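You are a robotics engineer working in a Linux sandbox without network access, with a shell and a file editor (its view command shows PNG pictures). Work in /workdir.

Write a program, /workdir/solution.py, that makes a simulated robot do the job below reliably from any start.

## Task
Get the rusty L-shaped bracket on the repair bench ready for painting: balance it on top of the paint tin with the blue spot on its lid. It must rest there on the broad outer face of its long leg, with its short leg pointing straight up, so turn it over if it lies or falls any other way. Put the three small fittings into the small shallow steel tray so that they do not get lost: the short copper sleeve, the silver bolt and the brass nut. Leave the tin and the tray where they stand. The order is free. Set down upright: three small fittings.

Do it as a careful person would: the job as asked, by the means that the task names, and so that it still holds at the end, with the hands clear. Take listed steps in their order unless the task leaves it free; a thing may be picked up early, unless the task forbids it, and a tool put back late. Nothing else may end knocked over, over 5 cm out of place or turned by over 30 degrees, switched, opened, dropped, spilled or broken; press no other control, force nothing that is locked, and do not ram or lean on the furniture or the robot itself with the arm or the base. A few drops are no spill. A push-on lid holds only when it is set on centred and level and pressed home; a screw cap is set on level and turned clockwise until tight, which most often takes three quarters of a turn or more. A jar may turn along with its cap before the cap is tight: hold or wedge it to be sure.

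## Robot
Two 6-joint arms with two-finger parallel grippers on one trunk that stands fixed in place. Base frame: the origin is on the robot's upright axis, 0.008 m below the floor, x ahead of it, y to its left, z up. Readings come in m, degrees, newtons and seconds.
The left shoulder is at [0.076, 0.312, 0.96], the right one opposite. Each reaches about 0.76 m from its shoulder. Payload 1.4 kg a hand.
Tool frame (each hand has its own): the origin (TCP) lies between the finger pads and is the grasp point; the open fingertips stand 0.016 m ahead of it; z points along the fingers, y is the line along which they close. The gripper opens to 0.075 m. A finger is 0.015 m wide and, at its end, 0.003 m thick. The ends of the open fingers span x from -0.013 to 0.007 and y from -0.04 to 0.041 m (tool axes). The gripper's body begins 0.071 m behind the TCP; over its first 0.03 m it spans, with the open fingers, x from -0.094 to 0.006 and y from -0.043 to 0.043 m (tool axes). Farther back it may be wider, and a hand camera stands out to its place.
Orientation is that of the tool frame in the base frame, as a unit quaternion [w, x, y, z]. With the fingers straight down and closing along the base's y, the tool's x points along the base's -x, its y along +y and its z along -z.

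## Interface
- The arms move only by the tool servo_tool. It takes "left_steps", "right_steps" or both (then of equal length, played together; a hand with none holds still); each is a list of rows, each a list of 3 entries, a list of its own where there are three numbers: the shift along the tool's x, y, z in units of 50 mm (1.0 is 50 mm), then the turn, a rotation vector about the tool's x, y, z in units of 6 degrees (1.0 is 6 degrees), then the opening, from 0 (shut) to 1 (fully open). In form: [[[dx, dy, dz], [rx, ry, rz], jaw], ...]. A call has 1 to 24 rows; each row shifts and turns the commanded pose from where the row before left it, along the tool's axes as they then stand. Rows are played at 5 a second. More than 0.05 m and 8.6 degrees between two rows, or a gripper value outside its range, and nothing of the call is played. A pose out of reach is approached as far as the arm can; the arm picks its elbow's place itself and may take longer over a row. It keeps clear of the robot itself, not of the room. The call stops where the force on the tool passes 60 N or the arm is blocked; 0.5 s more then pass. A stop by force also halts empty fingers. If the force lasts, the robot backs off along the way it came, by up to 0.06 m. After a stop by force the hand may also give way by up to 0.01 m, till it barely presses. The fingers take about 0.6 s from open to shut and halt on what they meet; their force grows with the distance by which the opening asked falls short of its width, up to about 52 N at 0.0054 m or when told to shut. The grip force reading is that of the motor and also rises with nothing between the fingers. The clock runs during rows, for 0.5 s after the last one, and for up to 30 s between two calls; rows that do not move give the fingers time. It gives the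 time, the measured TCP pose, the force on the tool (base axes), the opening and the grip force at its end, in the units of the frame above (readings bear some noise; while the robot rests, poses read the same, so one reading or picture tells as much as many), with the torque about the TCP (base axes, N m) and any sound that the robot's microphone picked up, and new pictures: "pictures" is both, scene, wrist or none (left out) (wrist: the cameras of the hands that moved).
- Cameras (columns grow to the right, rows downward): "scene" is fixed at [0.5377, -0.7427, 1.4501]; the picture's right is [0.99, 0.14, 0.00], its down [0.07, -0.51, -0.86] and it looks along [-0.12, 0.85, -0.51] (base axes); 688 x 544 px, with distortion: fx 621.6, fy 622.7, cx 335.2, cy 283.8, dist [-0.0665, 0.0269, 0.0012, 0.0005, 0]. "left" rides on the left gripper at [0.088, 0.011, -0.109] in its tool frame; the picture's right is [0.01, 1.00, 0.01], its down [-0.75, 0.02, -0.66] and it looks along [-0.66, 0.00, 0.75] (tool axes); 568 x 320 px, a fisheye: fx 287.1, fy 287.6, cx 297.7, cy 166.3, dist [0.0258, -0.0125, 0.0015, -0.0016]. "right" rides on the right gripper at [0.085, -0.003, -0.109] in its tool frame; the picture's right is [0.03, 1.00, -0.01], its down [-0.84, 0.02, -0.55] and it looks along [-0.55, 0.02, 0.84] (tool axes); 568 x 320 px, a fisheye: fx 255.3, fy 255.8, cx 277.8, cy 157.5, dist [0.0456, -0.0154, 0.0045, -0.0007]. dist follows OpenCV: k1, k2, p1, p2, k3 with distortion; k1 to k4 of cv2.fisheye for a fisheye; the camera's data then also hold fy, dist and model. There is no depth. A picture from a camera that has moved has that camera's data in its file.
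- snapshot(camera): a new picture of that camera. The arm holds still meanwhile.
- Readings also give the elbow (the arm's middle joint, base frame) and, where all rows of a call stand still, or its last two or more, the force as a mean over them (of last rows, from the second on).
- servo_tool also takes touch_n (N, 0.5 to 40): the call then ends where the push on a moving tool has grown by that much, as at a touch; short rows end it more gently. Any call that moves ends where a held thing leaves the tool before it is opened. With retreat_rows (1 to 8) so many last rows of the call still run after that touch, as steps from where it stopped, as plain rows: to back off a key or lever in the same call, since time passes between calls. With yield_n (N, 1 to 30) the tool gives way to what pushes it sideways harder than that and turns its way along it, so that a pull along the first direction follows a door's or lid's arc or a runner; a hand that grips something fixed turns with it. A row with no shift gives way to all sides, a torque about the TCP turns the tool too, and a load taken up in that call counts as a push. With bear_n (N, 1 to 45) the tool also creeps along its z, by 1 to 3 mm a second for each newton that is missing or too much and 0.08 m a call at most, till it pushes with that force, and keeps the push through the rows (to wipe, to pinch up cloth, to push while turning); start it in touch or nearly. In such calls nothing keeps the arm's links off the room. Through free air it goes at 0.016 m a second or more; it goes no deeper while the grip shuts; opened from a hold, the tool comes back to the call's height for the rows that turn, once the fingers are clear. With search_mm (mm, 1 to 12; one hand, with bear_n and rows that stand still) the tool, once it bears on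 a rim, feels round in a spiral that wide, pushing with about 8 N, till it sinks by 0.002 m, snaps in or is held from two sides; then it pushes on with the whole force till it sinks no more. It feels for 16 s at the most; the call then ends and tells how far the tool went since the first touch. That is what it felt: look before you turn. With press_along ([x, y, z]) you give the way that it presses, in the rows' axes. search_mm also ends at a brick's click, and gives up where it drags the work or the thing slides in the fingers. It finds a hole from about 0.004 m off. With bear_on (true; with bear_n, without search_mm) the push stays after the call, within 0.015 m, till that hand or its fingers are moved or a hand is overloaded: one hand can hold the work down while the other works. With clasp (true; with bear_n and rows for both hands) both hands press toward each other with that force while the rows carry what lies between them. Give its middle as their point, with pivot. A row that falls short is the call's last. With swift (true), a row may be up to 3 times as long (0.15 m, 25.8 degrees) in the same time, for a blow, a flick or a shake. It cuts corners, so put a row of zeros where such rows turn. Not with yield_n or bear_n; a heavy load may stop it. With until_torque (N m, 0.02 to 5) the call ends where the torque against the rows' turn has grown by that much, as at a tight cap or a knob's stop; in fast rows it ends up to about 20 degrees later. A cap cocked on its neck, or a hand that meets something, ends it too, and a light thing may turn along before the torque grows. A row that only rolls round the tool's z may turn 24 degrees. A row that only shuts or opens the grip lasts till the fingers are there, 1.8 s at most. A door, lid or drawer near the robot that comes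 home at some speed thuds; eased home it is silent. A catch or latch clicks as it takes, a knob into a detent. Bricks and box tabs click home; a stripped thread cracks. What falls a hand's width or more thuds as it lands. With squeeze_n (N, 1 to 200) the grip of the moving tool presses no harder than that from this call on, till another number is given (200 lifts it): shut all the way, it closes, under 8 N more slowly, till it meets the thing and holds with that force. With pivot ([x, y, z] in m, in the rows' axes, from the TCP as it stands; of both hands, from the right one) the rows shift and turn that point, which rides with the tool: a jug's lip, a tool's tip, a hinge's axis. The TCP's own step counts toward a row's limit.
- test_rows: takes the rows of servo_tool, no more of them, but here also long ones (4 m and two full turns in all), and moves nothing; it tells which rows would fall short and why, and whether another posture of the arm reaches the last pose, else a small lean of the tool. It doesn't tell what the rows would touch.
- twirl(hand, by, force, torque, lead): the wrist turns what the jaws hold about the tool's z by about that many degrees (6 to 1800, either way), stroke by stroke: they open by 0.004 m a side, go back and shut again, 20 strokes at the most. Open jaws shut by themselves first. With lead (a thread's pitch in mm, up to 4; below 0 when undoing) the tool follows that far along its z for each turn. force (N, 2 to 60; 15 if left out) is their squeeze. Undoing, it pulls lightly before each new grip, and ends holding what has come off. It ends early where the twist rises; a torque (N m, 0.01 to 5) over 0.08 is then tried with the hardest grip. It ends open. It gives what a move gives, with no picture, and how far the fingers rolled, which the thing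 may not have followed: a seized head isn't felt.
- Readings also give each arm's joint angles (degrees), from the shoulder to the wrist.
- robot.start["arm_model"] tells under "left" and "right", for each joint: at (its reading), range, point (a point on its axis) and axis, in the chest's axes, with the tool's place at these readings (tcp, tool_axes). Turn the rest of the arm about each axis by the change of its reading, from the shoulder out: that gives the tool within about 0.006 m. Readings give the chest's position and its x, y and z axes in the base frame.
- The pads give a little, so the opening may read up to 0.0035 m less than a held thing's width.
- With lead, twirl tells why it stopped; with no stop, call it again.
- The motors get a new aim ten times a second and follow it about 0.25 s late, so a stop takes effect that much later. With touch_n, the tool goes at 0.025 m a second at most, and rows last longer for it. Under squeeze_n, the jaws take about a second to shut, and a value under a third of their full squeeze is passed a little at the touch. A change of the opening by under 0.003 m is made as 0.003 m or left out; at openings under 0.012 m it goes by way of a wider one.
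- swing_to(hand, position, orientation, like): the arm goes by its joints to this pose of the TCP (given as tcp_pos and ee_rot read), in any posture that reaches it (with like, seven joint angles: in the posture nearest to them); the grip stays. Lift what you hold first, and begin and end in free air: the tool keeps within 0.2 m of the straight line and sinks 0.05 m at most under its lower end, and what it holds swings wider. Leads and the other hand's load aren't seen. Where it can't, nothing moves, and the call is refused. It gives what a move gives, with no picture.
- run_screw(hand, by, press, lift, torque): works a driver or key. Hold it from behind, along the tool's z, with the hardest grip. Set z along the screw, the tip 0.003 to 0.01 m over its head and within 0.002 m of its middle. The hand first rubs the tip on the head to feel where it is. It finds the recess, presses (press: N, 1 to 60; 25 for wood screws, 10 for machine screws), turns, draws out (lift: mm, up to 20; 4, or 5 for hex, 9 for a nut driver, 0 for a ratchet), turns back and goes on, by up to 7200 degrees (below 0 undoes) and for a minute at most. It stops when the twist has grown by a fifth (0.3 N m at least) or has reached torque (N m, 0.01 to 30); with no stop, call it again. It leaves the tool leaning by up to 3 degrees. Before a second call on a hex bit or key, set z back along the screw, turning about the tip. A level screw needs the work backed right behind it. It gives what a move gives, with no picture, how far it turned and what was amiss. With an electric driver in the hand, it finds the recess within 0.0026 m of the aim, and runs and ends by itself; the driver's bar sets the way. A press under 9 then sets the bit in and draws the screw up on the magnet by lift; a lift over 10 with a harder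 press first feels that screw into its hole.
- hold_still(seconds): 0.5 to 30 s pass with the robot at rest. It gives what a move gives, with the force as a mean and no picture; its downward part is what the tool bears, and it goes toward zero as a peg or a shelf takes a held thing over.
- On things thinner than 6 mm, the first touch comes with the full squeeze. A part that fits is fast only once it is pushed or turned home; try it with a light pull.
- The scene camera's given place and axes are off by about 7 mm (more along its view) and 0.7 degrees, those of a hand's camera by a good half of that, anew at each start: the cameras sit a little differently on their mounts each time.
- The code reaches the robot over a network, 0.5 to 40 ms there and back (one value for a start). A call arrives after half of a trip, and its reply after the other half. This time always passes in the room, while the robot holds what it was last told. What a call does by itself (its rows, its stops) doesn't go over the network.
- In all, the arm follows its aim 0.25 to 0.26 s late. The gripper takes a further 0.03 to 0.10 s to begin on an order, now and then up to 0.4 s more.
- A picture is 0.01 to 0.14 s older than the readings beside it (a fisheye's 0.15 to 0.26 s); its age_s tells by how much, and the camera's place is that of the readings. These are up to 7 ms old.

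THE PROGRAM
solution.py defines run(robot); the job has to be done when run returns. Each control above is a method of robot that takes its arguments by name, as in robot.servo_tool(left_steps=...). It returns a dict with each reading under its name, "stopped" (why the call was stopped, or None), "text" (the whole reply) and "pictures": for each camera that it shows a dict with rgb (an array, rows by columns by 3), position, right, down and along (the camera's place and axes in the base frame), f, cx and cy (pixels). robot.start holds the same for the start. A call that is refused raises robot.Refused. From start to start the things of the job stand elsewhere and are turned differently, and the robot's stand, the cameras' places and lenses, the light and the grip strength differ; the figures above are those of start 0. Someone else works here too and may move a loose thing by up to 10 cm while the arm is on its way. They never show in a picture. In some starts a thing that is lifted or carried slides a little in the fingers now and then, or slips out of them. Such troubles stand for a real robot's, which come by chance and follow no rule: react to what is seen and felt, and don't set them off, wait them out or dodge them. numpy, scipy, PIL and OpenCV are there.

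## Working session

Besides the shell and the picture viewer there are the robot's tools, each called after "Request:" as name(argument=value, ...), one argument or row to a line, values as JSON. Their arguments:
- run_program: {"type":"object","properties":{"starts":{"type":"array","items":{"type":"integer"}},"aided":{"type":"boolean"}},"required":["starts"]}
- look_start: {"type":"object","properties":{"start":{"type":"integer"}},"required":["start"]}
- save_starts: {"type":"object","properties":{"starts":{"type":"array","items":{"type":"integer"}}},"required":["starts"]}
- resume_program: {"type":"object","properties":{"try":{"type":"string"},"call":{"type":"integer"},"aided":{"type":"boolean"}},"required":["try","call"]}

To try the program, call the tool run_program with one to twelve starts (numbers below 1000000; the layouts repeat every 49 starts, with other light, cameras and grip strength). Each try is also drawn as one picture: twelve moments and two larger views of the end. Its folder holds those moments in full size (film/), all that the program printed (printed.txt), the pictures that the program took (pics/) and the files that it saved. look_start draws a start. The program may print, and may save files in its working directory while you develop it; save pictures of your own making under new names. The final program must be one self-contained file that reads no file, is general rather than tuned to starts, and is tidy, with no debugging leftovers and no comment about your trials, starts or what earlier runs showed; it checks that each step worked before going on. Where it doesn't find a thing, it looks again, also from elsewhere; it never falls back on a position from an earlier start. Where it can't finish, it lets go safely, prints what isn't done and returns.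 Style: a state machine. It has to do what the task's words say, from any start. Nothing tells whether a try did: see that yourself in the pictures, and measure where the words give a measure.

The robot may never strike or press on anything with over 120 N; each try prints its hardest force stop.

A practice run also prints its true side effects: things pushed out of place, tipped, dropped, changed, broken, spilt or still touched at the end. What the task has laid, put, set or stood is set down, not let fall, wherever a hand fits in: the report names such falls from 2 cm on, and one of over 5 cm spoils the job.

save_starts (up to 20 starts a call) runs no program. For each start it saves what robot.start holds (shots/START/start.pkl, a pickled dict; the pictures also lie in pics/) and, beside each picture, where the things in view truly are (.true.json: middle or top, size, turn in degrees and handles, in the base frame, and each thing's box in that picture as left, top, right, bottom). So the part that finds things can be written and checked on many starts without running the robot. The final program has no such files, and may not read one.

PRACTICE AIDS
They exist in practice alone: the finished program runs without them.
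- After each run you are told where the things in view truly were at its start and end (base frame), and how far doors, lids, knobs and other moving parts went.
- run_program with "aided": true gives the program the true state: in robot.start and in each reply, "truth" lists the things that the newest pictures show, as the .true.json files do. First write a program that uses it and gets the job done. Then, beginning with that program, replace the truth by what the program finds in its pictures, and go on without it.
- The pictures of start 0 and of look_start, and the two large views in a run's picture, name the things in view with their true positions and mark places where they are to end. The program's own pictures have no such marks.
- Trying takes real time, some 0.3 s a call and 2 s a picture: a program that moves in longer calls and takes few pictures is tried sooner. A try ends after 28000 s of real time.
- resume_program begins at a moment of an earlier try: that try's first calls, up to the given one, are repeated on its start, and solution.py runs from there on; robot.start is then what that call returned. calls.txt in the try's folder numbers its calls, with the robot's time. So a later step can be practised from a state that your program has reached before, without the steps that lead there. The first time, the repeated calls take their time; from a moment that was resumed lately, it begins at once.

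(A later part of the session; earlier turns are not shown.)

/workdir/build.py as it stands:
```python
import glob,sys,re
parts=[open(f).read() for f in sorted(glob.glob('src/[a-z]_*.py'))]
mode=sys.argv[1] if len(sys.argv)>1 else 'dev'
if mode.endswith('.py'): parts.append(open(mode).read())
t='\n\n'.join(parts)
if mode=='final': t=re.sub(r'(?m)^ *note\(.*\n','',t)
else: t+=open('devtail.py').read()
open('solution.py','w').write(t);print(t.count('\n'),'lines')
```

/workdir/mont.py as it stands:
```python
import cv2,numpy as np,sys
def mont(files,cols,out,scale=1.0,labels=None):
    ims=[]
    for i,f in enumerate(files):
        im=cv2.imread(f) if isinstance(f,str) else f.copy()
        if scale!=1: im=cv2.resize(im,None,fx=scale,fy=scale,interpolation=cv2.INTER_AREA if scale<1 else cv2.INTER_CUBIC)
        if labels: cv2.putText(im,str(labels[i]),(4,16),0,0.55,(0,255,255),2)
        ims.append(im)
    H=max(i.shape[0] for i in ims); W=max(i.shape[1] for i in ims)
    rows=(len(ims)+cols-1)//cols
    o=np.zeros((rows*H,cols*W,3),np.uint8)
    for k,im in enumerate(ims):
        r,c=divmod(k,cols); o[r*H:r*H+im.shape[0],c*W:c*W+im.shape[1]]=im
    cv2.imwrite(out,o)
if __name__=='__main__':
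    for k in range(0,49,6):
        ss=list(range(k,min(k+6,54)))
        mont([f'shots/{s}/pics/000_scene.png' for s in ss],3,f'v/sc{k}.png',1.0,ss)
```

```bash
cd /workdir && cat src/j_finder.py src/f_shapes.py
```

```text
# ----------------------------------------------------------------------------------------- finding

class Finder:
    """Keeps track of where the loose things are."""

    CONVINCING = {TIN: 0.45, TRAY: 0.5, BRACKET: 0.5, SLEEVE: 0.45, NUT: 0.42, BOLT: 0.3}
    MOST_SEARCHES = 5

    def __init__(self, world):
        self.world = world
        self.since = dict.fromkeys(LOOSE, 0)    # for each thing, the first picture since it last moved
        self.unsure = set()                     # the things that need a close look
        self.last_seen = {}
        self.searches = Counter()
        self.alarms = {}                        # where each thing was when a picture last failed to show it

    def views(self, kind):
        return self.world.views[self.since[kind]:]

    def screens(self, kind):
        return self.world.apart_from(kind, UNSEEN, CARDS)

    def doubt(self, kind):
        """The thing may have moved: the pictures so far no longer count for it."""
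        self.since[kind] = len(self.world.views)
        self.unsure.add(kind)

    @property
    def missing(self):
        return [kind for kind in LOOSE if kind not in self.world.things and self.searches[kind] < self.MOST_SEARCHES]

    def locate_bench(self, tolerance):
        """Finds the bench's height and frame in all pictures so far; tells whether it could."""
        world = self.world
        for arm in world.arms:
            arm.hand.find_fingertips([view.rgb for view in world.views if view.hand is arm.hand])
        world.calibration.adjust(tolerance)
        world.calibration.find_height()
        if world.height is None:
            return False
        world.calibration.adjust(6)
        machines = locate_machines(world.views, world.height)
        if machines is not None:
            world.things[MACHINES] = machines
            for view in world.views:
                view.compare_with_wood(world.bench_points(15 * MM))
        return machines is not None

    def look_over(self, points, earlier, turns):
        """Pictures from high enough to pass over whatever may stand on the bench."""
        world = self.world
        for arm in world.arms:
            world.park(arm)
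        world.things[UNSEEN] = replace(world.things[MACHINES], kind=UNSEEN)
        try:
            first = len(world.views)
            for arms in turns:
                world.look(points, earlier + world.views[first:], arms)
        finally:
            del world.things[UNSEEN]

    def look_for(self, kind):
        """Looks round the place where the thing was lost; failing that, over the whole bench."""
        world = self.world
        if kind in self.last_seen:
            points = world.bench_points(0.03)
            points = points[length((points - self.last_seen.pop(kind).position)[:, :2]) < 0.13 + kind.radius]
            if len(points):
                return self.look_over(points, self.views(kind), [world.arms] * 3)
        return self.look_over(world.bench_points(0.06), self.views(kind), [[arm] for arm in world.arms for _ in range(4)])

    def places(self, kind, near=None):
        """Where a thing may rest. For each top: how to search it, a frame on it, and two corners in that frame."""
        things = self.world.things
        tops = [(colour_merits, things[MACHINES].pose, *WORK_AREA)]
        if kind in FITTINGS and TRAY in things:
            inside = TRAY.parts[0].high[:2] - 12 * MM
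            tops.append((edge_merits, shifted(things[TRAY].pose, TRAY_FLOOR * UP), -inside, inside))
        if kind is BRACKET and TIN in things:
            inside = TIN_BODY.high[:2] + 20 * MM
            tops.append((colour_merits, shifted(things[TIN].pose, TIN_LID * things[TIN].size * UP), -inside, inside))
        for merits, frame, low, high in tops:
            if near is not None:
                centre = carry(invert(frame), [near.position])[0, :2]
                low, high = np.maximum(low, centre - 20 * MM), np.minimum(high, centre + 20 * MM)
            if (low < high).all() and (near is None or abs(frame[Z, 3] - near.foot) < 20 * MM):
                yield merits, frame, low, high

    def ranked(self, things):
        """Those poses of a thing for which there is room, the likeliest first."""
        possible = [thing for thing in things if fits_among(thing, thing.pose[None], self.screens(thing.kind))[0]]
        return sorted(possible, key=lambda thing: -thing.score * (0.93 if thing.rest else 1))

    def candidates(self, kind, near=None):
        return self.ranked(thing for place in self.places(kind, near)
                           for thing in search(kind, self.views(kind), self.screens(kind), *place))

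    def find(self, kind):
        self.searches[kind] += 1
        found = self.candidates(kind)
        note("find", kind.name, [(round(t.score, 2), t.rest, t.position) for t in found[:3]])
        if found and found[0].score > 0.6 * self.CONVINCING[kind]:
            self.world.things[kind] = found[0]
            self.unsure.add(kind)

    def find_cards(self):
        """The card stand is kept at the shredder's end of the bench."""
        points = self.world.bench_points(15 * MM)
        points = points[self.world.things[MACHINES].inward(points)[:, Y] > 0.2]
        cards = locate_cards(self.world.views, self.world.apart_from(MACHINES, CARDS), points)
        if cards is not None:
            self.world.things[CARDS] = cards

    def look_at(self, thing, count):
        points = thing.corners if thing.kind is not TIN else thing.corners[thing.kind.corners[:, Z] > 0] + 3 * MM * UP
        first = len(self.world.views)
        for _ in range(count):
            self.world.look(points, self.world.views[first:])
        return self.world.views[first:]

    def inspect(self, kind):
        """Measures a thing in new pictures from close by. If they do not show it, it counts as lost."""
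        things = self.world.things
        fresh = self.look_at(things[kind], 2)
        expected = things.pop(kind)
        self.unsure.discard(kind)
        found = self.ranked(fit(thing, fresh, self.screens(kind), level_spread(kind, 3 * MM, size=0.03))
                            for thing in [expected, *self.candidates(kind, expected)[:3]])
        note("inspect", kind.name, [(round(t.score, 2), t.rest) for t in found], [(round(t.seen, 2), round(t.size, 3), t.position, (t.position - expected.position) / MM) for t in found[:1]])
        if found and found[0].score > self.CONVINCING[kind]:
            things[kind] = found[0]
            self.searches[kind] = 0
        elif expected.score > self.CONVINCING[kind]:
            self.lose(expected)
            self.since[kind] -= len(fresh)

    def lose(self, thing):
        """The thing is gone from this pose, but is likely to lie nearby."""
        self.world.things.pop(thing.kind, None)
        self.last_seen[thing.kind] = thing
        self.since[thing.kind] = len(self.world.views)

    def confirm(self, kind, view):
        """Tells whether the picture agrees with the thing's place, and refines that place by it."""
        expected = self.world.things[kind]
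        thing = fit(expected, [view], self.screens(kind), level_spread(kind, 2.5 * MM) * [1, 1, 1, 1, 1, 0.3, 1])
        note("confirm", kind.name, round(thing.score, 2), round(expected.score, 2), round(thing.seen, 2), (thing.position - expected.position) / MM)
        if thing.seen < 0.4:
            return True
        if thing.score < 0.85 * self.CONVINCING[kind] or length(thing.position - expected.position) > 7 * MM:
            looked_into = kind in self.alarms and length(self.alarms[kind] - expected.position) < 5 * MM
            self.alarms[kind] = expected.position
            return looked_into
        if thing.seen > 0.7 and thing.score > self.CONVINCING[kind] and length(view.eye - thing.position) < 0.25:
            self.world.things[kind] = replace(expected, pose=shifted(expected.pose, 0.7 * (thing.position - expected.position)))
        return True

    def review(self, view, place):
        """Checks the things round a place in the newest picture; returns those that seem to have moved."""
        near = [kind for kind in LOOSE if kind in self.world.things and length(self.world.things[kind].position - place) < 0.16]
        moved = [kind for kind in near if not self.confirm(kind, view)]
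        for kind in moved:
            self.doubt(kind)
        return moved

    def in_hand(self, arm, view):
        """The thing in the fingers, as the picture shows it."""
        spread = np.array([4 * MM, MM, 4 * MM, DEG, 12 * DEG, DEG, 0])
        expected = replace(arm.load, pose=view.tool @ arm.load.pose)
        steady, slid = (fit(expected, [view], [], share * spread, view.tool[:3, :3]) for share in (0.15, 1.2))
        note("in hand", arm.load.kind.name, round(steady.score, 2), round(slid.score, 2), round(slid.seen, 2), (slid.position - expected.position) @ view.tool[:3, :3] / MM, rotation_vector(slid.pose[:3, :3] @ expected.pose[:3, :3].T) @ view.tool[:3, :3] / DEG)
        if slid.score > steady.score + 0.15:
            return replace(slid, pose=invert(view.tool) @ slid.pose)
        return replace(steady, pose=arm.load.pose)
# ------------------------------------------------------------------------------------------ shapes

def box(xs, ys, zs):
    return Solid(grid(xs, ys, zs) * MM)


def rounded_rectangle(long, wide, radius, height):
    arc = ring(radius, 16, height) @ turn(Z, np.pi / 16)
    return arc + np.sign(arc) * [long / 2 - radius, wide / 2 - radius, 0]


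@dataclass(frozen=True, eq=False)
class Kind:
    """The shape of a thing in its own frame, in which it stands upright."""

    name: str
    parts: tuple                    # its convex parts
    finish: str = "any"             # its colour
    downs: tuple = ((0, 0, -1),)    # for each way of resting, upright first: the direction that points down
    repeat: float = 2 * np.pi       # the turn about its z after which it looks the same; 0 if it is round
    marks: tuple = ()               # (part, colour) of what it is known by, if not by its whole outline
    mouths: tuple = ()              # the ends of its bore
    hollow: tuple = ()              # its walls, if a hand may reach into it

    @cached_property
    def looks(self):
        return self.marks or [(part, self.finish) for part in self.parts] + [(mouth, "dark") for mouth in self.mouths]

    @cached_property
    def skin(self):
        """Points all over it, some millimetres apart."""
        points = np.concatenate([np.linspace(part.corners[:, None], part.corners[None], 25).reshape(-1, 3)
                                 for part in self.parts])
        return np.r_[self.corners, points[np.unique((points / (8 * MM)).round(), axis=0, return_index=True)[1]]]

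    @cached_property
    def corners(self):
        return np.concatenate([part.corners for part in self.parts])

    @cached_property
    def radius(self):
        return length(self.corners).max()

    @cached_property
    def rests(self):
        """Its pose on a level top, for each way of resting."""
        planes = Solid(self.corners).planes
        faces = [planes[(planes[:, :3] @ down).argmax()] for down in self.downs]
        axes = [unit(np.cross(face[:3], [0, 0, -1]) + [0, 1e-9, 0]) for face in faces]
        return [make_pose(rotation_matrix(axis * np.arccos(np.clip(-face[Z], -1, 1))), [0, 0, -face[3]])
                for face, axis in zip(faces, axes)]


ALONG_X = turn(Y, -np.pi / 2) @ turn(X, np.pi / 2)
FLAT_OR_ON_EDGE = ((0, 0, -1), (0, -1, 0))
SLEEVE = Kind("copper sleeve", (Solid(prism(11.6, 20, -12.2, 12.2) * MM),), "copper", FLAT_OR_ON_EDGE, 0,
              mouths=tuple(Solid(prism(10.3, 20, 0.99 * end, end) * MM) for end in (-12.2, 12.2)))
NUT = Kind("brass nut", (Solid(prism(11.8, 6, -4.8, 4.8) * MM),), "brass", FLAT_OR_ON_EDGE, np.pi / 3,
           mouths=tuple(Solid(prism(5.9, 6, 0.99 * end, end) * MM) for end in (-4.8, 4.8)))
BOLT = Kind("silver bolt", (Solid(prism(8.1, 6, -27, -21) @ ALONG_X * MM),
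                            Solid(prism(4.1, 16, -21, 27) @ ALONG_X * MM)), "steel")
BRACKET = Kind("rusty bracket", (box([-80, 80], [-15, 15], [0, 3]), box([-80, -77], [-15, 15], [0, 60])), "rust",
               ((0, 0, -1), (0, -1, 0), (0, 1, 0), (-1, 0, 0), (0.35, 0, 1)))
TIN_BODY = Solid(prism(52.5, 40, -62.5, 62.5) * MM)
TIN = Kind("paint tin", (TIN_BODY,), "blue", repeat=0,
           marks=((Solid(prism(26.3, 32, 62.4, 62.5) * MM), "blue"), (TIN_BODY, "any")))
TRAY = Kind("steel tray", (Solid(np.r_[rounded_rectangle(104, 70, 7, 0), rounded_rectangle(111, 77, 10, 13.5)] * MM),),
            "steel", repeat=np.pi,
            marks=((Solid(np.r_[rounded_rectangle(111, 77, 10, 12), rounded_rectangle(111, 77, 10, 13)] * MM), "steel"),),
            hollow=(box([-55, -49], [-38, 38], [0, 13.5]), box([49, 55], [-38, 38], [0, 13.5]),
                    box([-55, 55], [-38, -32], [0, 13.5]), box([-55, 55], [32, 38], [0, 13.5])))
CARDS = Kind("card stand", (Solid(prism(82, 16, 0, 32) * MM), Solid(prism(70, 16, 0, 100) * MM)))
FITTINGS = (BOLT, NUT, SLEEVE)
LOOSE = (TIN, TRAY, BRACKET, SLEEVE, NUT, BOLT)
GOAL = {BRACKET: TIN, **dict.fromkeys(FITTINGS, TRAY)}
TRAY_FLOOR = 4 * MM
TIN_LID = 62.5 * MM
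BRACKET_BALANCE = -12 * MM  # along the long leg, between its middle and the centre of mass

# The machines that are fixed to the bench, in the bench's frame: its origin lies under the paint shaker's
# green button, x points into the shaker and y along the bench.
MACHINES = Kind("machines", (
    box([5, 270], [-60, 201], [0, 322]), box([-6, 10], [-68, 201], [88, 322]),      # shaker and its door
    box([8, 50], [-87, 228], [0, 12]), box([-46, 0], [165, 191], [150, 260]),       # its feet and handle
    Solid((prism(17, 16, -5, 10)[:, ::-1] + [0, 0, 50]) * MM),  # its button
    box([25, 200], [322, 535], [0, 212]), box([3, 30], [353, 387], [143, 172]),     # shredder and switch
    box([16, 180], [-385, -165], [0, 75]), box([25, 170], [-375, -175], [70, 140]),  # cleaner and basket
    box([-2, 20], [-350, -310], [20, 60]),                                          # its button
    Solid((prism(79, 16, -25, 20) @ turn(X, -np.pi / 2) + [-104, -685, 150]) * MM),  # wire wheel
    box([-26, -16], [-714, -656], [65, 238]), box([-135, -16], [-714, -656], [228, 238]),  # its guard
    box([-180, -28], [-890, -705], [0, 8]), box([-180, -28], [-885, -722], [0, 95]),  # its foot
    box([-168, -40], [-885, -712], [88, 214]), box([-202, -178], [-845, -819], [30, 62]),  # its motor and switch
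    box([130, 400], [-1500, 1500], [380, 1000]), box([270, 400], [-1500, 1500], [0, 1000]),  # drawers, wall
    box([-360, 300], [700, 1500], [0, 300])))                                       # the next table's jars
UNSEEN = Kind("things not yet found", (box([-350, 120], [-1020, 660], [0, 125]),))
WORK_AREA = np.array([[-340, -750], [60, 570]]) * MM
BENCH_TOP = box([-345, 120], [-1020, 660], [-1000, 1000])


@dataclass(frozen=True, eq=False)
class Thing:
    kind: Kind
    pose: np.ndarray
    size: float = 1.0
    score: float = 0.0      # how well the pictures show it there
    seen: float = 0.0       # the share of its outline that was in view

    @property
    def position(self):
        return self.pose[:3, 3]

    @property
    def rest(self):
        """The number of the way of resting that its pose is nearest to."""
        return int(np.argmax([rest[Z, :3] @ self.pose[Z, :3] for rest in self.kind.rests]))

    @property
    def tilt(self):
        """How far it leans from that way of resting."""
        return np.arccos(min(self.kind.rests[self.rest][Z, :3] @ self.pose[Z, :3], 1))

    @property
    def corners(self):
        return self.outward(self.kind.corners)

    @property
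    def foot(self):
        return self.corners[:, Z].min()

    def outward(self, points):
        return carry(self.pose, np.multiply(points, self.size))

    def inward(self, points):
        return (points - self.position) @ self.pose[:3, :3] / self.size

    def hides(self, eye, points):
        return np.any([part.hides(self.inward(eye), self.inward(points)) for part in self.kind.hollow or self.kind.parts], 0)

    def gap(self, centres, radii, most=40 * MM):
        """Its least distance from each set of balls, as far as that is under the given one."""
        local = self.inward(centres).astype(np.float32)
        radii = np.broadcast_to(radii, local.shape[:-1])
        least = np.full(radii.shape, most)
        low, high = local.min(-2), local.max(-2)
        for part in self.kind.hollow or self.kind.parts:
            near = np.maximum(low - part.high, part.low - high).max(-1) < most + radii.max(-1)
            least[near] = np.minimum(least[near], part.distance(local[near]) * self.size - radii[near])
        return least.min(-1)
```

```bash
cd /workdir && python build.py dev && cat devtail.py && cat dev.py
```

```text
1997 lines


# ---- development recorder
import pickle as _pk, time as _tm, traceback as _tb
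class _Rec:
    def __init__(s, r): s._r = r; s.start = r.start; s.Refused = r.Refused; s.log = [("start", {}, dict(r.start))]
    def __getattr__(s, n):
        def f(**k):
            o = getattr(s._r, n)(**k); s.log.append((n, k, dict(o))); return o
        return f
_run = run
_NOTES = []
def note(*a): _NOTES.append(f"[{len(_REC.log) - 1}] " + " ".join(str(x) for x in a))
def run(robot):
    global _REC
    np.set_printoptions(suppress=True, precision=3, linewidth=200, legacy="1.25")
    _REC = _Rec(robot); t = _tm.process_time()
    try: _run(_REC)
    except Exception: print(_tb.format_exc()[-700:])
    finally:
        note("cpu", round(_tm.process_time() - t))
        _pk.dump(_REC.log, open("log.pkl", "wb")); open("notes.txt", "w").write("\n".join(_NOTES) + "\n")
import os;os.environ['OMP_NUM_THREADS']='1';os.environ['OPENBLAS_NUM_THREADS']='1'
import glob,pickle,sys,time,json
for _f in sorted(glob.glob('/workdir/src/[a-z]_*.py')): exec(compile(open(_f).read(),_f,'exec'))
from mont import mont
np.set_printoptions(suppress=True,precision=3,linewidth=170)
def truth(s):
    T={}
    for c in ['left','right','scene']:
        for x in json.load(open(f'/workdir/shots/{s%49}/pics/000_{c}.true.json'))['things']:
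            if 'centre' in x: T[x['name']]=x
    return T
def note(*a): print(*a)
def loadlog(r): return pickle.load(open(glob.glob(f'/workdir/runs/{r}/log.pkl')[-1],'rb'))
def pics(r,sel=None,cols=4,scale=.85,out='v/a.png'):
    ims=[];lb=[];k=0
    for i,(n,a,d) in enumerate(loadlog(r)):
        for c,p in d['pictures'].items():
            if i:
                if sel is None or k in sel: ims.append(p['rgb'][::-1,::-1,::-1] if c!='scene' else p['rgb'][...,::-1]);lb.append(f'{k}:{i}{c[0]}')
                k+=1
    mont(ims,cols,out,scale,lb)
class End(BaseException): pass
class Replay:
    class Refused(Exception): pass
    def __init__(s,r,stop=None): s.all=loadlog(r);s.start=s.all[0][2];s.i=0;s.stop=stop or len(s.all)-1
    @property
    def log(s): return s.all[:s.i+1]
    def __getattr__(s,n):
        def f(**k):
            if s.i>=s.stop: raise End()
            s.i+=1;return s.all[s.i][2]
        return f
def truths(L):
    T={}
    for _,_,r in L:
        for t in r.get('truth',[]):
            if 'centre' in t: T.setdefault(t['name'],t)
    return T
def calib(r,n=99,inc=False):
    L=loadlog(r)
    if isinstance(L[0],dict): L=[(0,0,d) for d in L if d['tag'] in('v','start')]
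    H=[HandModel(s,L[0][2]) for s in('left','right')];C=Calibration(H)
    V=[(h,d,i) for i,(_,_,d) in enumerate(L) if i for h in H if h.side in d['pictures']][:n]
    for h in H: h.find_fingertips([d['pictures'][h.side]['rgb'] for g,d,_ in V if g is h][:9])
    first=10 if any(g is H[1] for g,_,_ in V[:10]) else len(V)
    for k,(h,d,i) in enumerate(V):
        v=View(h,d);v.call=i;v.truth={t['name']:t for t in d.get('truth',[]) if 'centre' in t};C.add(v)
        if k==first-1: C.adjust(30);C.find_height();C.adjust(6)
        elif k>=first: C.adjust()
    C.adjust(3)
    return C,{**truth(int(r.split('start')[1])),**truths(L)}
def blob(C,p,ch,r=.05):
    O=[]
    for v in C.views:
        m=(paints(v.rgb)[...,ch]>.5).astype(np.uint8);n,lab,st,mid=cv2.connectedComponentsWithStats(m);op=v.hand.open_view(.075);op[[0,-1]]=0;op[:,[0,-1]]=0
        for k in range(1,n):
            if st[k,4]<12: continue
            d=unit(v.rays(np.argwhere(lab==k)[:,::-1]).mean(0))
            if length(np.cross(d,p-v.eye))<r and op[lab==k].all(): O.append((v.eye,d))
    if len(O)<2: return None
    E,D=map(np.array,zip(*O));P=np.eye(3)-D[:,:,None]*D[:,None];x=np.array(p)
    for s in (.03,.02,.01,.005,.003,.002,.001,.001):
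        e=length(np.cross(D,x-E));w=1/(1+(e/s)**2)**2;x=np.linalg.solve((P*w[:,None,None]).sum(0),np.einsum('n,nij,nj->i',w,P,E))
    return x if (e<.002).sum()>=3 else None
NAMES={BOLT:'large bolt',NUT:'large brass nut',SLEEVE:'large coupling',TRAY:'drip tray',BRACKET:'rusty bracket',TIN:'bedroom paint tin',CARDS:'card stand'}
def cached(r):
    f=f'/workdir/v/c_{r}.pkl'
    if not os.path.exists(f):
        C,T=calib(r);M=locate_machines(C.views[:18],C.height)
        pickle.dump((C.views,C.height,M.pose,T),open(f,'wb'))
    V,h,Mp,T=pickle.load(open(f,'rb'));M=Thing(MACHINES,Mp)
    a,b=(np.array(T[k]['centre']) for k in('paint shaker start button','wire wheel'))
    G=Mp@invert(make_pose(turn(Z,np.arctan2(*(b-a)[1::-1])-np.arctan2(-.685,-.104)),a-[0,0,.05]))
    th={k:Thing(k,G@make_pose(turn(Z,T[n]['yaw']*DEG),T[n]['centre'][:2]+[a[2]-.05])@k.rests[0]) for k,n in NAMES.items()}
    return V,h,M,th,T
SETS=['010_start0']+[f'011_start{s}' for s in(1,3,6,8,14,19,27,40)]
def crop(v,img,p,half,px=110):
    c=v.project(p);s=px/(2*half*270/length(p-v.eye));A=np.array([[-s,0,px/2+s*c[0]],[0,-s,px/2+s*c[1]]])
    return cv2.warpAffine(img,A,(px,px),flags=cv2.INTER_CUBIC),A
def bestviews(V,t,n):
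    P=t.outward(t.kind.corners);return sorted([v for v in V if sample(v.hand.open_view(v.opening),v.project(P)).mean()>.9],key=lambda v:length(v.eye-t.position))[:n]
def draw(v,things,p,half,px=190):
    im,A=crop(v,np.clip(v.rgb[...,::-1]*1.2,0,255).astype(np.uint8),p,half,px)
    for t in things:
        for part,_ in t.kind.looks:
            for q in v.project(t.outward(outline(t,part,v)[0]))@A[:,:2].T+A[:,2]: cv2.circle(im,tuple((q*4).astype(int).tolist()),3,(255,255,0),-1,cv2.LINE_AA,2)
    return im
def yaw(t): return np.arctan2(t.pose[1,0],t.pose[0,0])/DEG
def dyaw(a,b):
    r=a.kind.repeat/DEG;return 0 if r==0 else (yaw(a)-yaw(b)+r/2)%r-r/2
def labelled(r):
    """views with per-view true things (mapped to the calibration's gauge)"""
    V,h,M,th,T=cached(r);g=M.outward(grid(np.arange(-.33,0,.015),np.arange(-.66,.6,.015),[0]))
    G=th[TIN].pose@invert(make_pose(turn(Z,T[NAMES[TIN]]['yaw']*DEG),T[NAMES[TIN]]['centre']));z0=T[NAMES[TIN]]['foot_top_z'][0];cur=dict(T)
    for v in V:
        v.compare_with_wood(g);cur.update(v.truth);v.things={}
        for k,n in NAMES.items():
            t=cur[n];P=G@make_pose(turn(Z,(t['yaw']+30*(k is NUT))*DEG)@k.rests[0][:3,:3],t['centre'])
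            size=t['size'][0]/np.ptp(k.corners[:,0]) if k is not CARDS else 1
            P[2,3]=h+(t['foot_top_z'][0] if k in (TRAY,BRACKET,CARDS) else t['centre'][2])-z0
            v.things[k]=Thing(k,P,size,seen=n in v.truth,score=t['tilt'])
    return V,M
```

Request:
run_program(
  starts=[0,1],
  aided=true,
)

```text
start 0: the program ran to its end; ended at 544 s after 259 calls; force stops 0; side effects: none; picture: runs/013_start0/film.png
truly, at the start (base frame, m): rusty bracket middle [0.501, -0.231, 0.938], turned -104.0 degrees; bedroom paint tin middle [0.621, -0.143, 0.969], turned 164.0 degrees; large bolt middle [0.654, 0.139, 0.914], turned 21.0 degrees; drip tray top [0.45, 0.078, 0.912], turned -11.0 degrees; large brass nut middle [0.559, 0.24, 0.913], turned 140.0 degrees; large coupling middle [0.669, 0.108, 0.92], turned -108.0 degrees; expired card middle [0.481, 0.535, 0.961], turned -31.0 degrees; expired card middle [0.493, 0.556, 0.961], turned -31.0 degrees; expired card middle [0.506, 0.577, 0.961], turned -31.0 degrees; card stand middle [0.501, 0.569, 0.923], turned -31.0 degrees; expired card middle [0.522, 0.603, 0.961], turned -31.0 degrees; drip tray middle [0.45, 0.078, 0.915], turned -11.0 degrees; wire wheel middle [0.638, -0.505, 1.058], turned to 0.0 degrees (shut 0.0, open 360.0); wire wheel switch middle [0.562, -0.657, 0.953], turned to -0.0 degrees (shut 0.0, open 50.0)
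truly, at the end (base frame, m): rusty bracket middle [0.628, -0.153, 1.06], turned -30.0 degrees; bedroom paint tin middle [0.621, -0.143, 0.969], turned 164.0 degrees; large bolt middle [0.417, 0.08, 0.918], turned -100.0 degrees; drip tray top [0.451, 0.079, 0.912], turned -10.0 degrees; large brass nut middle [0.474, 0.073, 0.917], turned 140.0 degrees; large coupling middle [0.448, 0.076, 0.924], turned -126.0 degrees; expired card middle [0.481, 0.535, 0.961], turned -31.0 degrees; expired card middle [0.493, 0.556, 0.961], turned -31.0 degrees; expired card middle [0.506, 0.577, 0.961], turned -31.0 degrees; card stand middle [0.501, 0.569, 0.923], turned -31.0 degrees; expired card middle [0.522, 0.603, 0.961], turned -31.0 degrees; wire wheel middle [0.638, -0.505, 1.058], turned to 0.0 degrees (shut 0.0, open 360.0); wire wheel switch middle [0.562, -0.657, 0.953], turned to -0.0 degrees (shut 0.0, open 50.0); shredder switch middle [0.688, 0.556, 1.066], turned to 0.0 degrees (shut 0.0, open 50.0); paint shaker door middle [0.686, 0.259, 1.113], turned to 0.0 degrees (shut 0.0, open 110.0)
truly, parts that move: wire wheel turns from 0 (shut) to 360 (open) degrees: 0 at the start, 0 to 0 on the way, 0 at the end; wire wheel switch turns from 0 (shut) to 50 (open) degrees: -0 at the start, -0 to -0 on the way, -0 at the end; shredder switch turns from 0 (shut) to 50 (open) degrees: 0 at the start, 0 to 0 on the way, 0 at the end; paint shaker door turns from 0 (shut) to 110 (open) degrees: 0 at the start, 0 to 0 on the way, 0 at the end; paint shaker start button slides from 0 (shut) to 4 (open) mm: -0 at the start, -0 to -0 on the way, -0 at the end; ultrasonic cleaner start button slides from 0 (shut) to 4 (open) mm: -0 at the start, -0 to -0 on the way, -0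 at the end; paint shaker cradle turns from -12 (shut) to 12 (open) degrees: 0 at the start, 0 to 0 on the way, 0 at the end; cucumber seed drawer slides from 0 (shut) to 120 (open) mm: 0 at the start, 0 to 0 on the way, 0 at the end
not done: []

start 1: the program ran to its end; ended at 1397 s after 594 calls; force stops 0; side effects: rusty bracket tipped; rusty bracket was dropped, not set down; picture: runs/013_start1/film.png
truly, at the start (base frame, m): rusty bracket middle [0.441, -0.149, 0.923], turned -72.0 degrees; bedroom paint tin middle [0.481, 0.05, 0.954], turned -82.0 degrees; large bolt middle [0.481, 0.437, 0.899], turned 141.0 degrees; drip tray top [0.489, 0.237, 0.897], turned -5.0 degrees; large brass nut middle [0.622, 0.189, 0.898], turned 101.0 degrees; large coupling middle [0.58, 0.436, 0.905], turned 161.0 degrees; drip tray middle [0.489, 0.237, 0.9], turned -5.0 degrees; expired card middle [0.59, 0.562, 0.946], turned -146.0 degrees; card stand middle [0.568, 0.595, 0.908], turned -146.0 degrees; expired card middle [0.573, 0.588, 0.946], turned -146.0 degrees; expired card middle [0.559, 0.608, 0.946], turned -146.0 degrees; wire wheel middle [0.623, -0.497, 1.043], turned to 0.0 degrees (shut 0.0, open 360.0); expired card middle [0.545, 0.628, 0.946], turned -146.0 degrees; wire wheel switch middle [0.539, -0.644, 0.938], turned to -0.0 degrees (shut 0.0, open 50.0); paint shaker start button middle [0.713, 0.19, 0.943], slid to -0.0 (shut 0.0, open 0.004)
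truly, at the end (base frame, m): rusty bracket middle [0.429, 0.16, 0.868], turned 8.0 degrees; bedroom paint tin middle [0.483, 0.049, 0.954], turned -82.0 degrees; large bolt middle [0.468, 0.239, 0.903], turned 84.0 degrees; drip tray top [0.488, 0.237, 0.897], turned -5.0 degrees; large brass nut middle [0.501, 0.234, 0.902], turned 83.0 degrees; large coupling middle [0.488, 0.379, 0.905], turned 161.0 degrees; wire wheel middle [0.623, -0.497, 1.043], turned to 0.0 degrees (shut 0.0, open 360.0); wire wheel switch middle [0.539, -0.644, 0.938], turned to -0.0 degrees (shut 0.0, open 50.0); expired card middle [0.559, 0.608, 0.946], turned -146.0 degrees; expired card middle [0.573, 0.588, 0.946], turned -146.0 degrees; expired card middle [0.59, 0.562, 0.946], turned -146.0 degrees; drip tray middle [0.488, 0.237, 0.9], turned -5.0 degrees; card stand middle [0.568, 0.595, 0.908], turned -146.0 degrees
truly, parts that move: wire wheel turns from 0 (shut) to 360 (open) degrees: 0 at the start, 0 to 0 on the way, 0 at the end; wire wheel switch turns from 0 (shut) to 50 (open) degrees: -0 at the start, -0 to -0 on the way, -0 at the end; paint shaker start button slides from 0 (shut) to 4 (open) mm: -0 at the start, -0 to -0 on the way, -0 at the end; paint shaker door turns from 0 (shut) to 110 (open) degrees: 0 at the start, 0 to 0 on the way, 0 at the end; shredder switch turns from 0 (shut) to 50 (open) degrees: 0 at the start, 0 to 0 on the way, 0 at the end; ultrasonic cleaner start button slides from 0 (shut) to 4 (open) mm: -0 at the start, -0 to -0 on the way, -0 at the end; paint shaker clamp slides from 0 (shut) to 36 (open) mm: 0 at the start, 0 to 0 on the way, 0 at the end; paint shaker cradle turns from -12 (shut) to 12 (open) degrees: 0 at the start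, 0 to 0 on the way, 0 at the end
APPROACH: the paint tin is not where it was
SET_DOWN: the rusty bracket met something on its way down
RELEASE: the right arm stopped: stopped in row 13 (right hand): the held thing left the tool; the commanded pose is now the measured one
LIFT: the rusty bracket is not in the fingers
LIFT: the rusty bracket is not in the fingers
not done: ['copper sleeve', 'rusty bracket']
```

```bash
cd /workdir && cut -c1-230 runs/013_start0/notes.txt | grep -v '^\[[0-9]*\] [A-Z_]*$' | head -70
```

```text
[47] find paint tin [(0.69, 0, array([ 0.62 , -0.143,  0.967])), (0.08, 0, array([0.404, 0.48 , 0.967])), (0.06, 0, array([0.414, 0.029, 0.967]))]
[47] find steel tray [(0.83, 0, array([0.45 , 0.077, 0.904])), (0.31, 0, array([0.479, 0.072, 0.904])), (0.22, 0, array([0.399, 0.087, 0.904]))]
[47] find rusty bracket [(0.88, 0, array([ 0.502, -0.231,  0.904])), (0.71, 0, array([ 0.502, -0.233,  0.904])), (0.5, 2, array([ 0.489, -0.225,  0.919]))]
[47] find copper sleeve [(0.81, 0, array([0.669, 0.108, 0.917])), (0.8, 0, array([0.669, 0.108, 0.917])), (0.8, 0, array([0.668, 0.108, 0.917]))]
[47] find brass nut [(0.81, 0, array([0.56 , 0.241, 0.909])), (0.8, 0, array([0.56 , 0.241, 0.909])), (0.79, 0, array([0.56 , 0.241, 0.909]))]
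[47] find silver bolt [(0.58, 0, array([0.654, 0.139, 0.911])), (0.58, 0, array([0.654, 0.139, 0.911])), (0.41, 0, array([0.654, 0.138, 0.911]))]
[52] inspect paint tin [(0.67, 0), (0.67, 0)] [(1.0, 0.972, array([ 0.618, -0.142,  0.967]), array([-0.794,  0.715,  0.   ]))]
[57] inspect steel tray [(0.84, 0), (0.84, 0)] [(1.0, 1.018, array([0.449, 0.076, 0.907]), array([ 0.213, -0.486,  0.   ]))]
[63] inspect rusty bracket [(0.87, 0), (0.87, 0), (0.64, 0), (0.64, 0)] [(1.0, 0.984, array([ 0.5  , -0.23 ,  0.907]), array([-0.843,  0.756,  0.   ]))]
[69] inspect copper sleeve [(0.63, 0), (0.62, 0), (0.62, 0), (0.61, 0)] [(1.0, 0.935, array([0.664, 0.111, 0.917]), array([-2.449,  2.545,  0.   ]))]
[73] inspect brass nut [(0.81, 0), (0.8, 0), (0.8, 0), (0.79, 0)] [(1.0, 1.058, array([0.558, 0.24 , 0.91 ]), array([ 0.188, -0.249,  0.   ]))]
[77] inspect silver bolt [(0.53, 0), (0.52, 0), (0.52, 0), (0.49, 0)] [(1.0, 1.007, array([0.653, 0.139, 0.913]), array([0.536, 0.49 , 0.   ]))]
[77] plan silver bolt 0 steel tray left 7.5 w 8 [(array([-19.,  55.,  42.,  46., -19., -36.]), 18, -0.14), (array([-19.,  33.,  75.,  72.,  41.,  78.]), 18, -0.14)]
[85] confirm copper sleeve 0.85 0.63 1.0 [-0.329 -2.333  0.   ]
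[85] confirm brass nut 0.84 0.81 1.0 [-0.382  0.36   0.   ]
[85] confirm silver bolt 0.35 0.53 1.0 [-1.604 -0.456  0.   ]
[95] arrived -3.8 [-1.057  0.22   1.759] [ 0.098 -0.114  0.573]
[96] shut 0.0086 0.0082 38.3
[98] in hand silver bolt 0.32 0.26 0.51 [-0.324 -0.862  8.135] [ 2.753  4.343 -4.088]
[106] in hand silver bolt 0.27 0.2 0.35 [ 1.339  0.084 -3.818] [ 0.584 -5.431  1.3  ]
[106] confirm steel tray 0.78 0.84 1.0 [ 0.08  -0.249  0.   ]
[122] down 1.2 [-0.37   0.823 -1.163] [4.5, -2.0, 5.5]
[130] inspect silver bolt [(0.48, 0), (0.48, 0), (0.38, 0), (0.38, 0)] [(1.0, 0.992, array([0.413, 0.08 , 0.917]), array([-3.393, -2.385, -0.052]))]
[130] confirm steel tray 0.77 0.84 0.96 [1.111 0.795 0.   ]
[130] confirm silver bolt 0.66 0.48 1.0 [0.029 0.057 0.   ]
[130] plan brass nut 0 steel tray left 2.4 w 22 [(array([-7., 44., 55., 60.,  1.,  3.]), 48, 0.0), (array([-30.,  36.,  69.,  57.,  -6., -18.]), 38, 0.0)]
[138] confirm brass nut 0.84 0.81 1.0 [-0.076  0.196  0.   ]
[145] arrived 0.3 [-0.027 -0.661 -0.255] [ 1.113  0.376 -0.379]
[146] shut 0.0228 0.0216 31.4
[148] in hand brass nut 0.71 0.7 0.63 [-1.854 -0.102  2.208] [-0.877 -1.491 -0.122]
[152] in hand brass nut 0.81 0.8 0.65 [-1.806 -0.247  1.734] [-0.679 -2.454  0.458]
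[152] confirm steel tray 0.71 0.84 0.6 [ 0.264 -0.28   0.   ]
[152] confirm silver bolt 0.67 0.48 0.5 [0.328 0.1   0.   ]
[168] down -0.6 [-0.869  0.241  0.606] [5.1, -3.5, 6.8]
[175] inspect brass nut [(0.76, 0), (0.73, 0), (0.73, 0), (0.71, 0)] [(1.0, 1.061, array([0.474, 0.073, 0.915]), array([2.165, 0.165, 0.   ]))]
[175] confirm steel tray 0.85 0.84 0.97 [0.265 2.257 0.   ]
[175] confirm brass nut 0.74 0.76 1.0 [-0.307 -0.335  0.   ]
[175] confirm silver bolt 0.48 0.48 1.0 [-2.156  0.035  0.   ]
[175] plan copper sleeve 0 steel tray left 2.2 w 22 [(array([-20.,  49.,  57.,  25.,  -9.,  -8.]), 48, 0.0), (array([-32.,   5., 122.,   4.,  -5.,  -4.]), 38, 0.0)]
[183] confirm copper sleeve 0.8 0.63 1.0 [ 1.967 -0.368  0.   ]
[190] arrived -3.3 [0.899 0.385 3.589] [ 0.404 -0.745  0.294]
[191] shut 0.0212 0.0217 30.3
[193] in hand copper sleeve 0.84 0.84 0.53 [0.089 0.754 1.888] [ 0.857 -2.833  1.645]
[196] in hand copper sleeve 0.86 0.86 0.56 [0.927 0.309 1.707] [1.387 2.102 2.348]
[196] confirm steel tray 0.6 0.84 1.0 [ 4.397 -1.749  0.   ]
[196] confirm brass nut 0.55 0.76 1.0 [ 0.028 -0.003  0.   ]
[196] confirm silver bolt 0.64 0.48 0.7 [ 3.594 -2.081  0.   ]
[208] down 1.3 [-3.1    1.506 -1.27 ] [2.3, -1.9, 4.0]
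[216] inspect copper sleeve [(0.6, 0), (0.57, 0), (0.31, 1), (0.21, 0)] [(1.0, 0.931, array([0.446, 0.076, 0.921]), array([ 3.979, -3.804,  0.   ]))]
[216] confirm steel tray 0.87 0.84 0.76 [-3.349  1.697  0.   ]
[216] confirm copper sleeve 0.69 0.6 1.0 [ 0.079 -0.175  0.   ]
[216] confirm brass nut 0.77 0.76 1.0 [-0.41   0.292  0.   ]
[216] confirm silver bolt 0.44 0.48 0.86 [-1.216 -0.711  0.   ]
[216] plan rusty bracket 0 paint tin right 0.7 w 3 [(array([ 25.,  19., 100.,  20.,  27.,  28.]), 29, 0.0), (array([ 12.,  41.,  36.,  66., -34., -38.]), 29, 0.0)]
[222] confirm paint tin 0.45 0.67 0.7 [-3.791 -0.398  0.   ]
[222] confirm rusty bracket 0.87 0.87 1.0 [ 1.756 -0.57   0.   ]
[229] arrived -0.1 [-0.495  0.     0.014] [-0.33  -0.631  0.085]
[230] shut 0.0048 0.003 51.9
[232] in hand rusty bracket 0.86 0.83 0.78 [-2.049  0.141  1.762] [-0.443  0.066  0.034]
[239] in hand rusty bracket 0.87 0.89 0.78 [-1.903 -0.659 -0.061] [2.749 0.871 0.99 ]
[239] confirm paint tin 0.62 0.67 0.8 [-3.297 -4.531  0.   ]
[245] down -4.6 [-3.013 -0.437  4.61 ] [1.1, -2.1, 11.2]
[254] inspect rusty bracket [(0.78, 0), (0.75, 0), (0.59, 0), (0.44, 2)] [(1.0, 0.946, array([ 0.624, -0.153,  1.029]), array([-1.566, -1.156,  0.   ]))]
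[254] confirm paint tin 0.79 0.67 0.28 [1.695 2.627 0.   ]
[254] confirm rusty bracket 0.79 0.78 0.52 [-0.849  1.08   0.   ]
[256] confirm paint tin 0.6 0.67 0.85 [5.461 1.213 0.   ]
[256] confirm rusty bracket 0.8 0.78 1.0 [ 0.218 -0.02   0.   ]
[258] confirm steel tray 0.76 0.84 1.0 [-2.466  1.588  0.   ]
[258] confirm copper sleeve 0.71 0.6 1.0 [-0.036  1.384  0.   ]
[258] confirm brass nut 0.78 0.76 1.0 [-0.556  0.615  0.   ]
```

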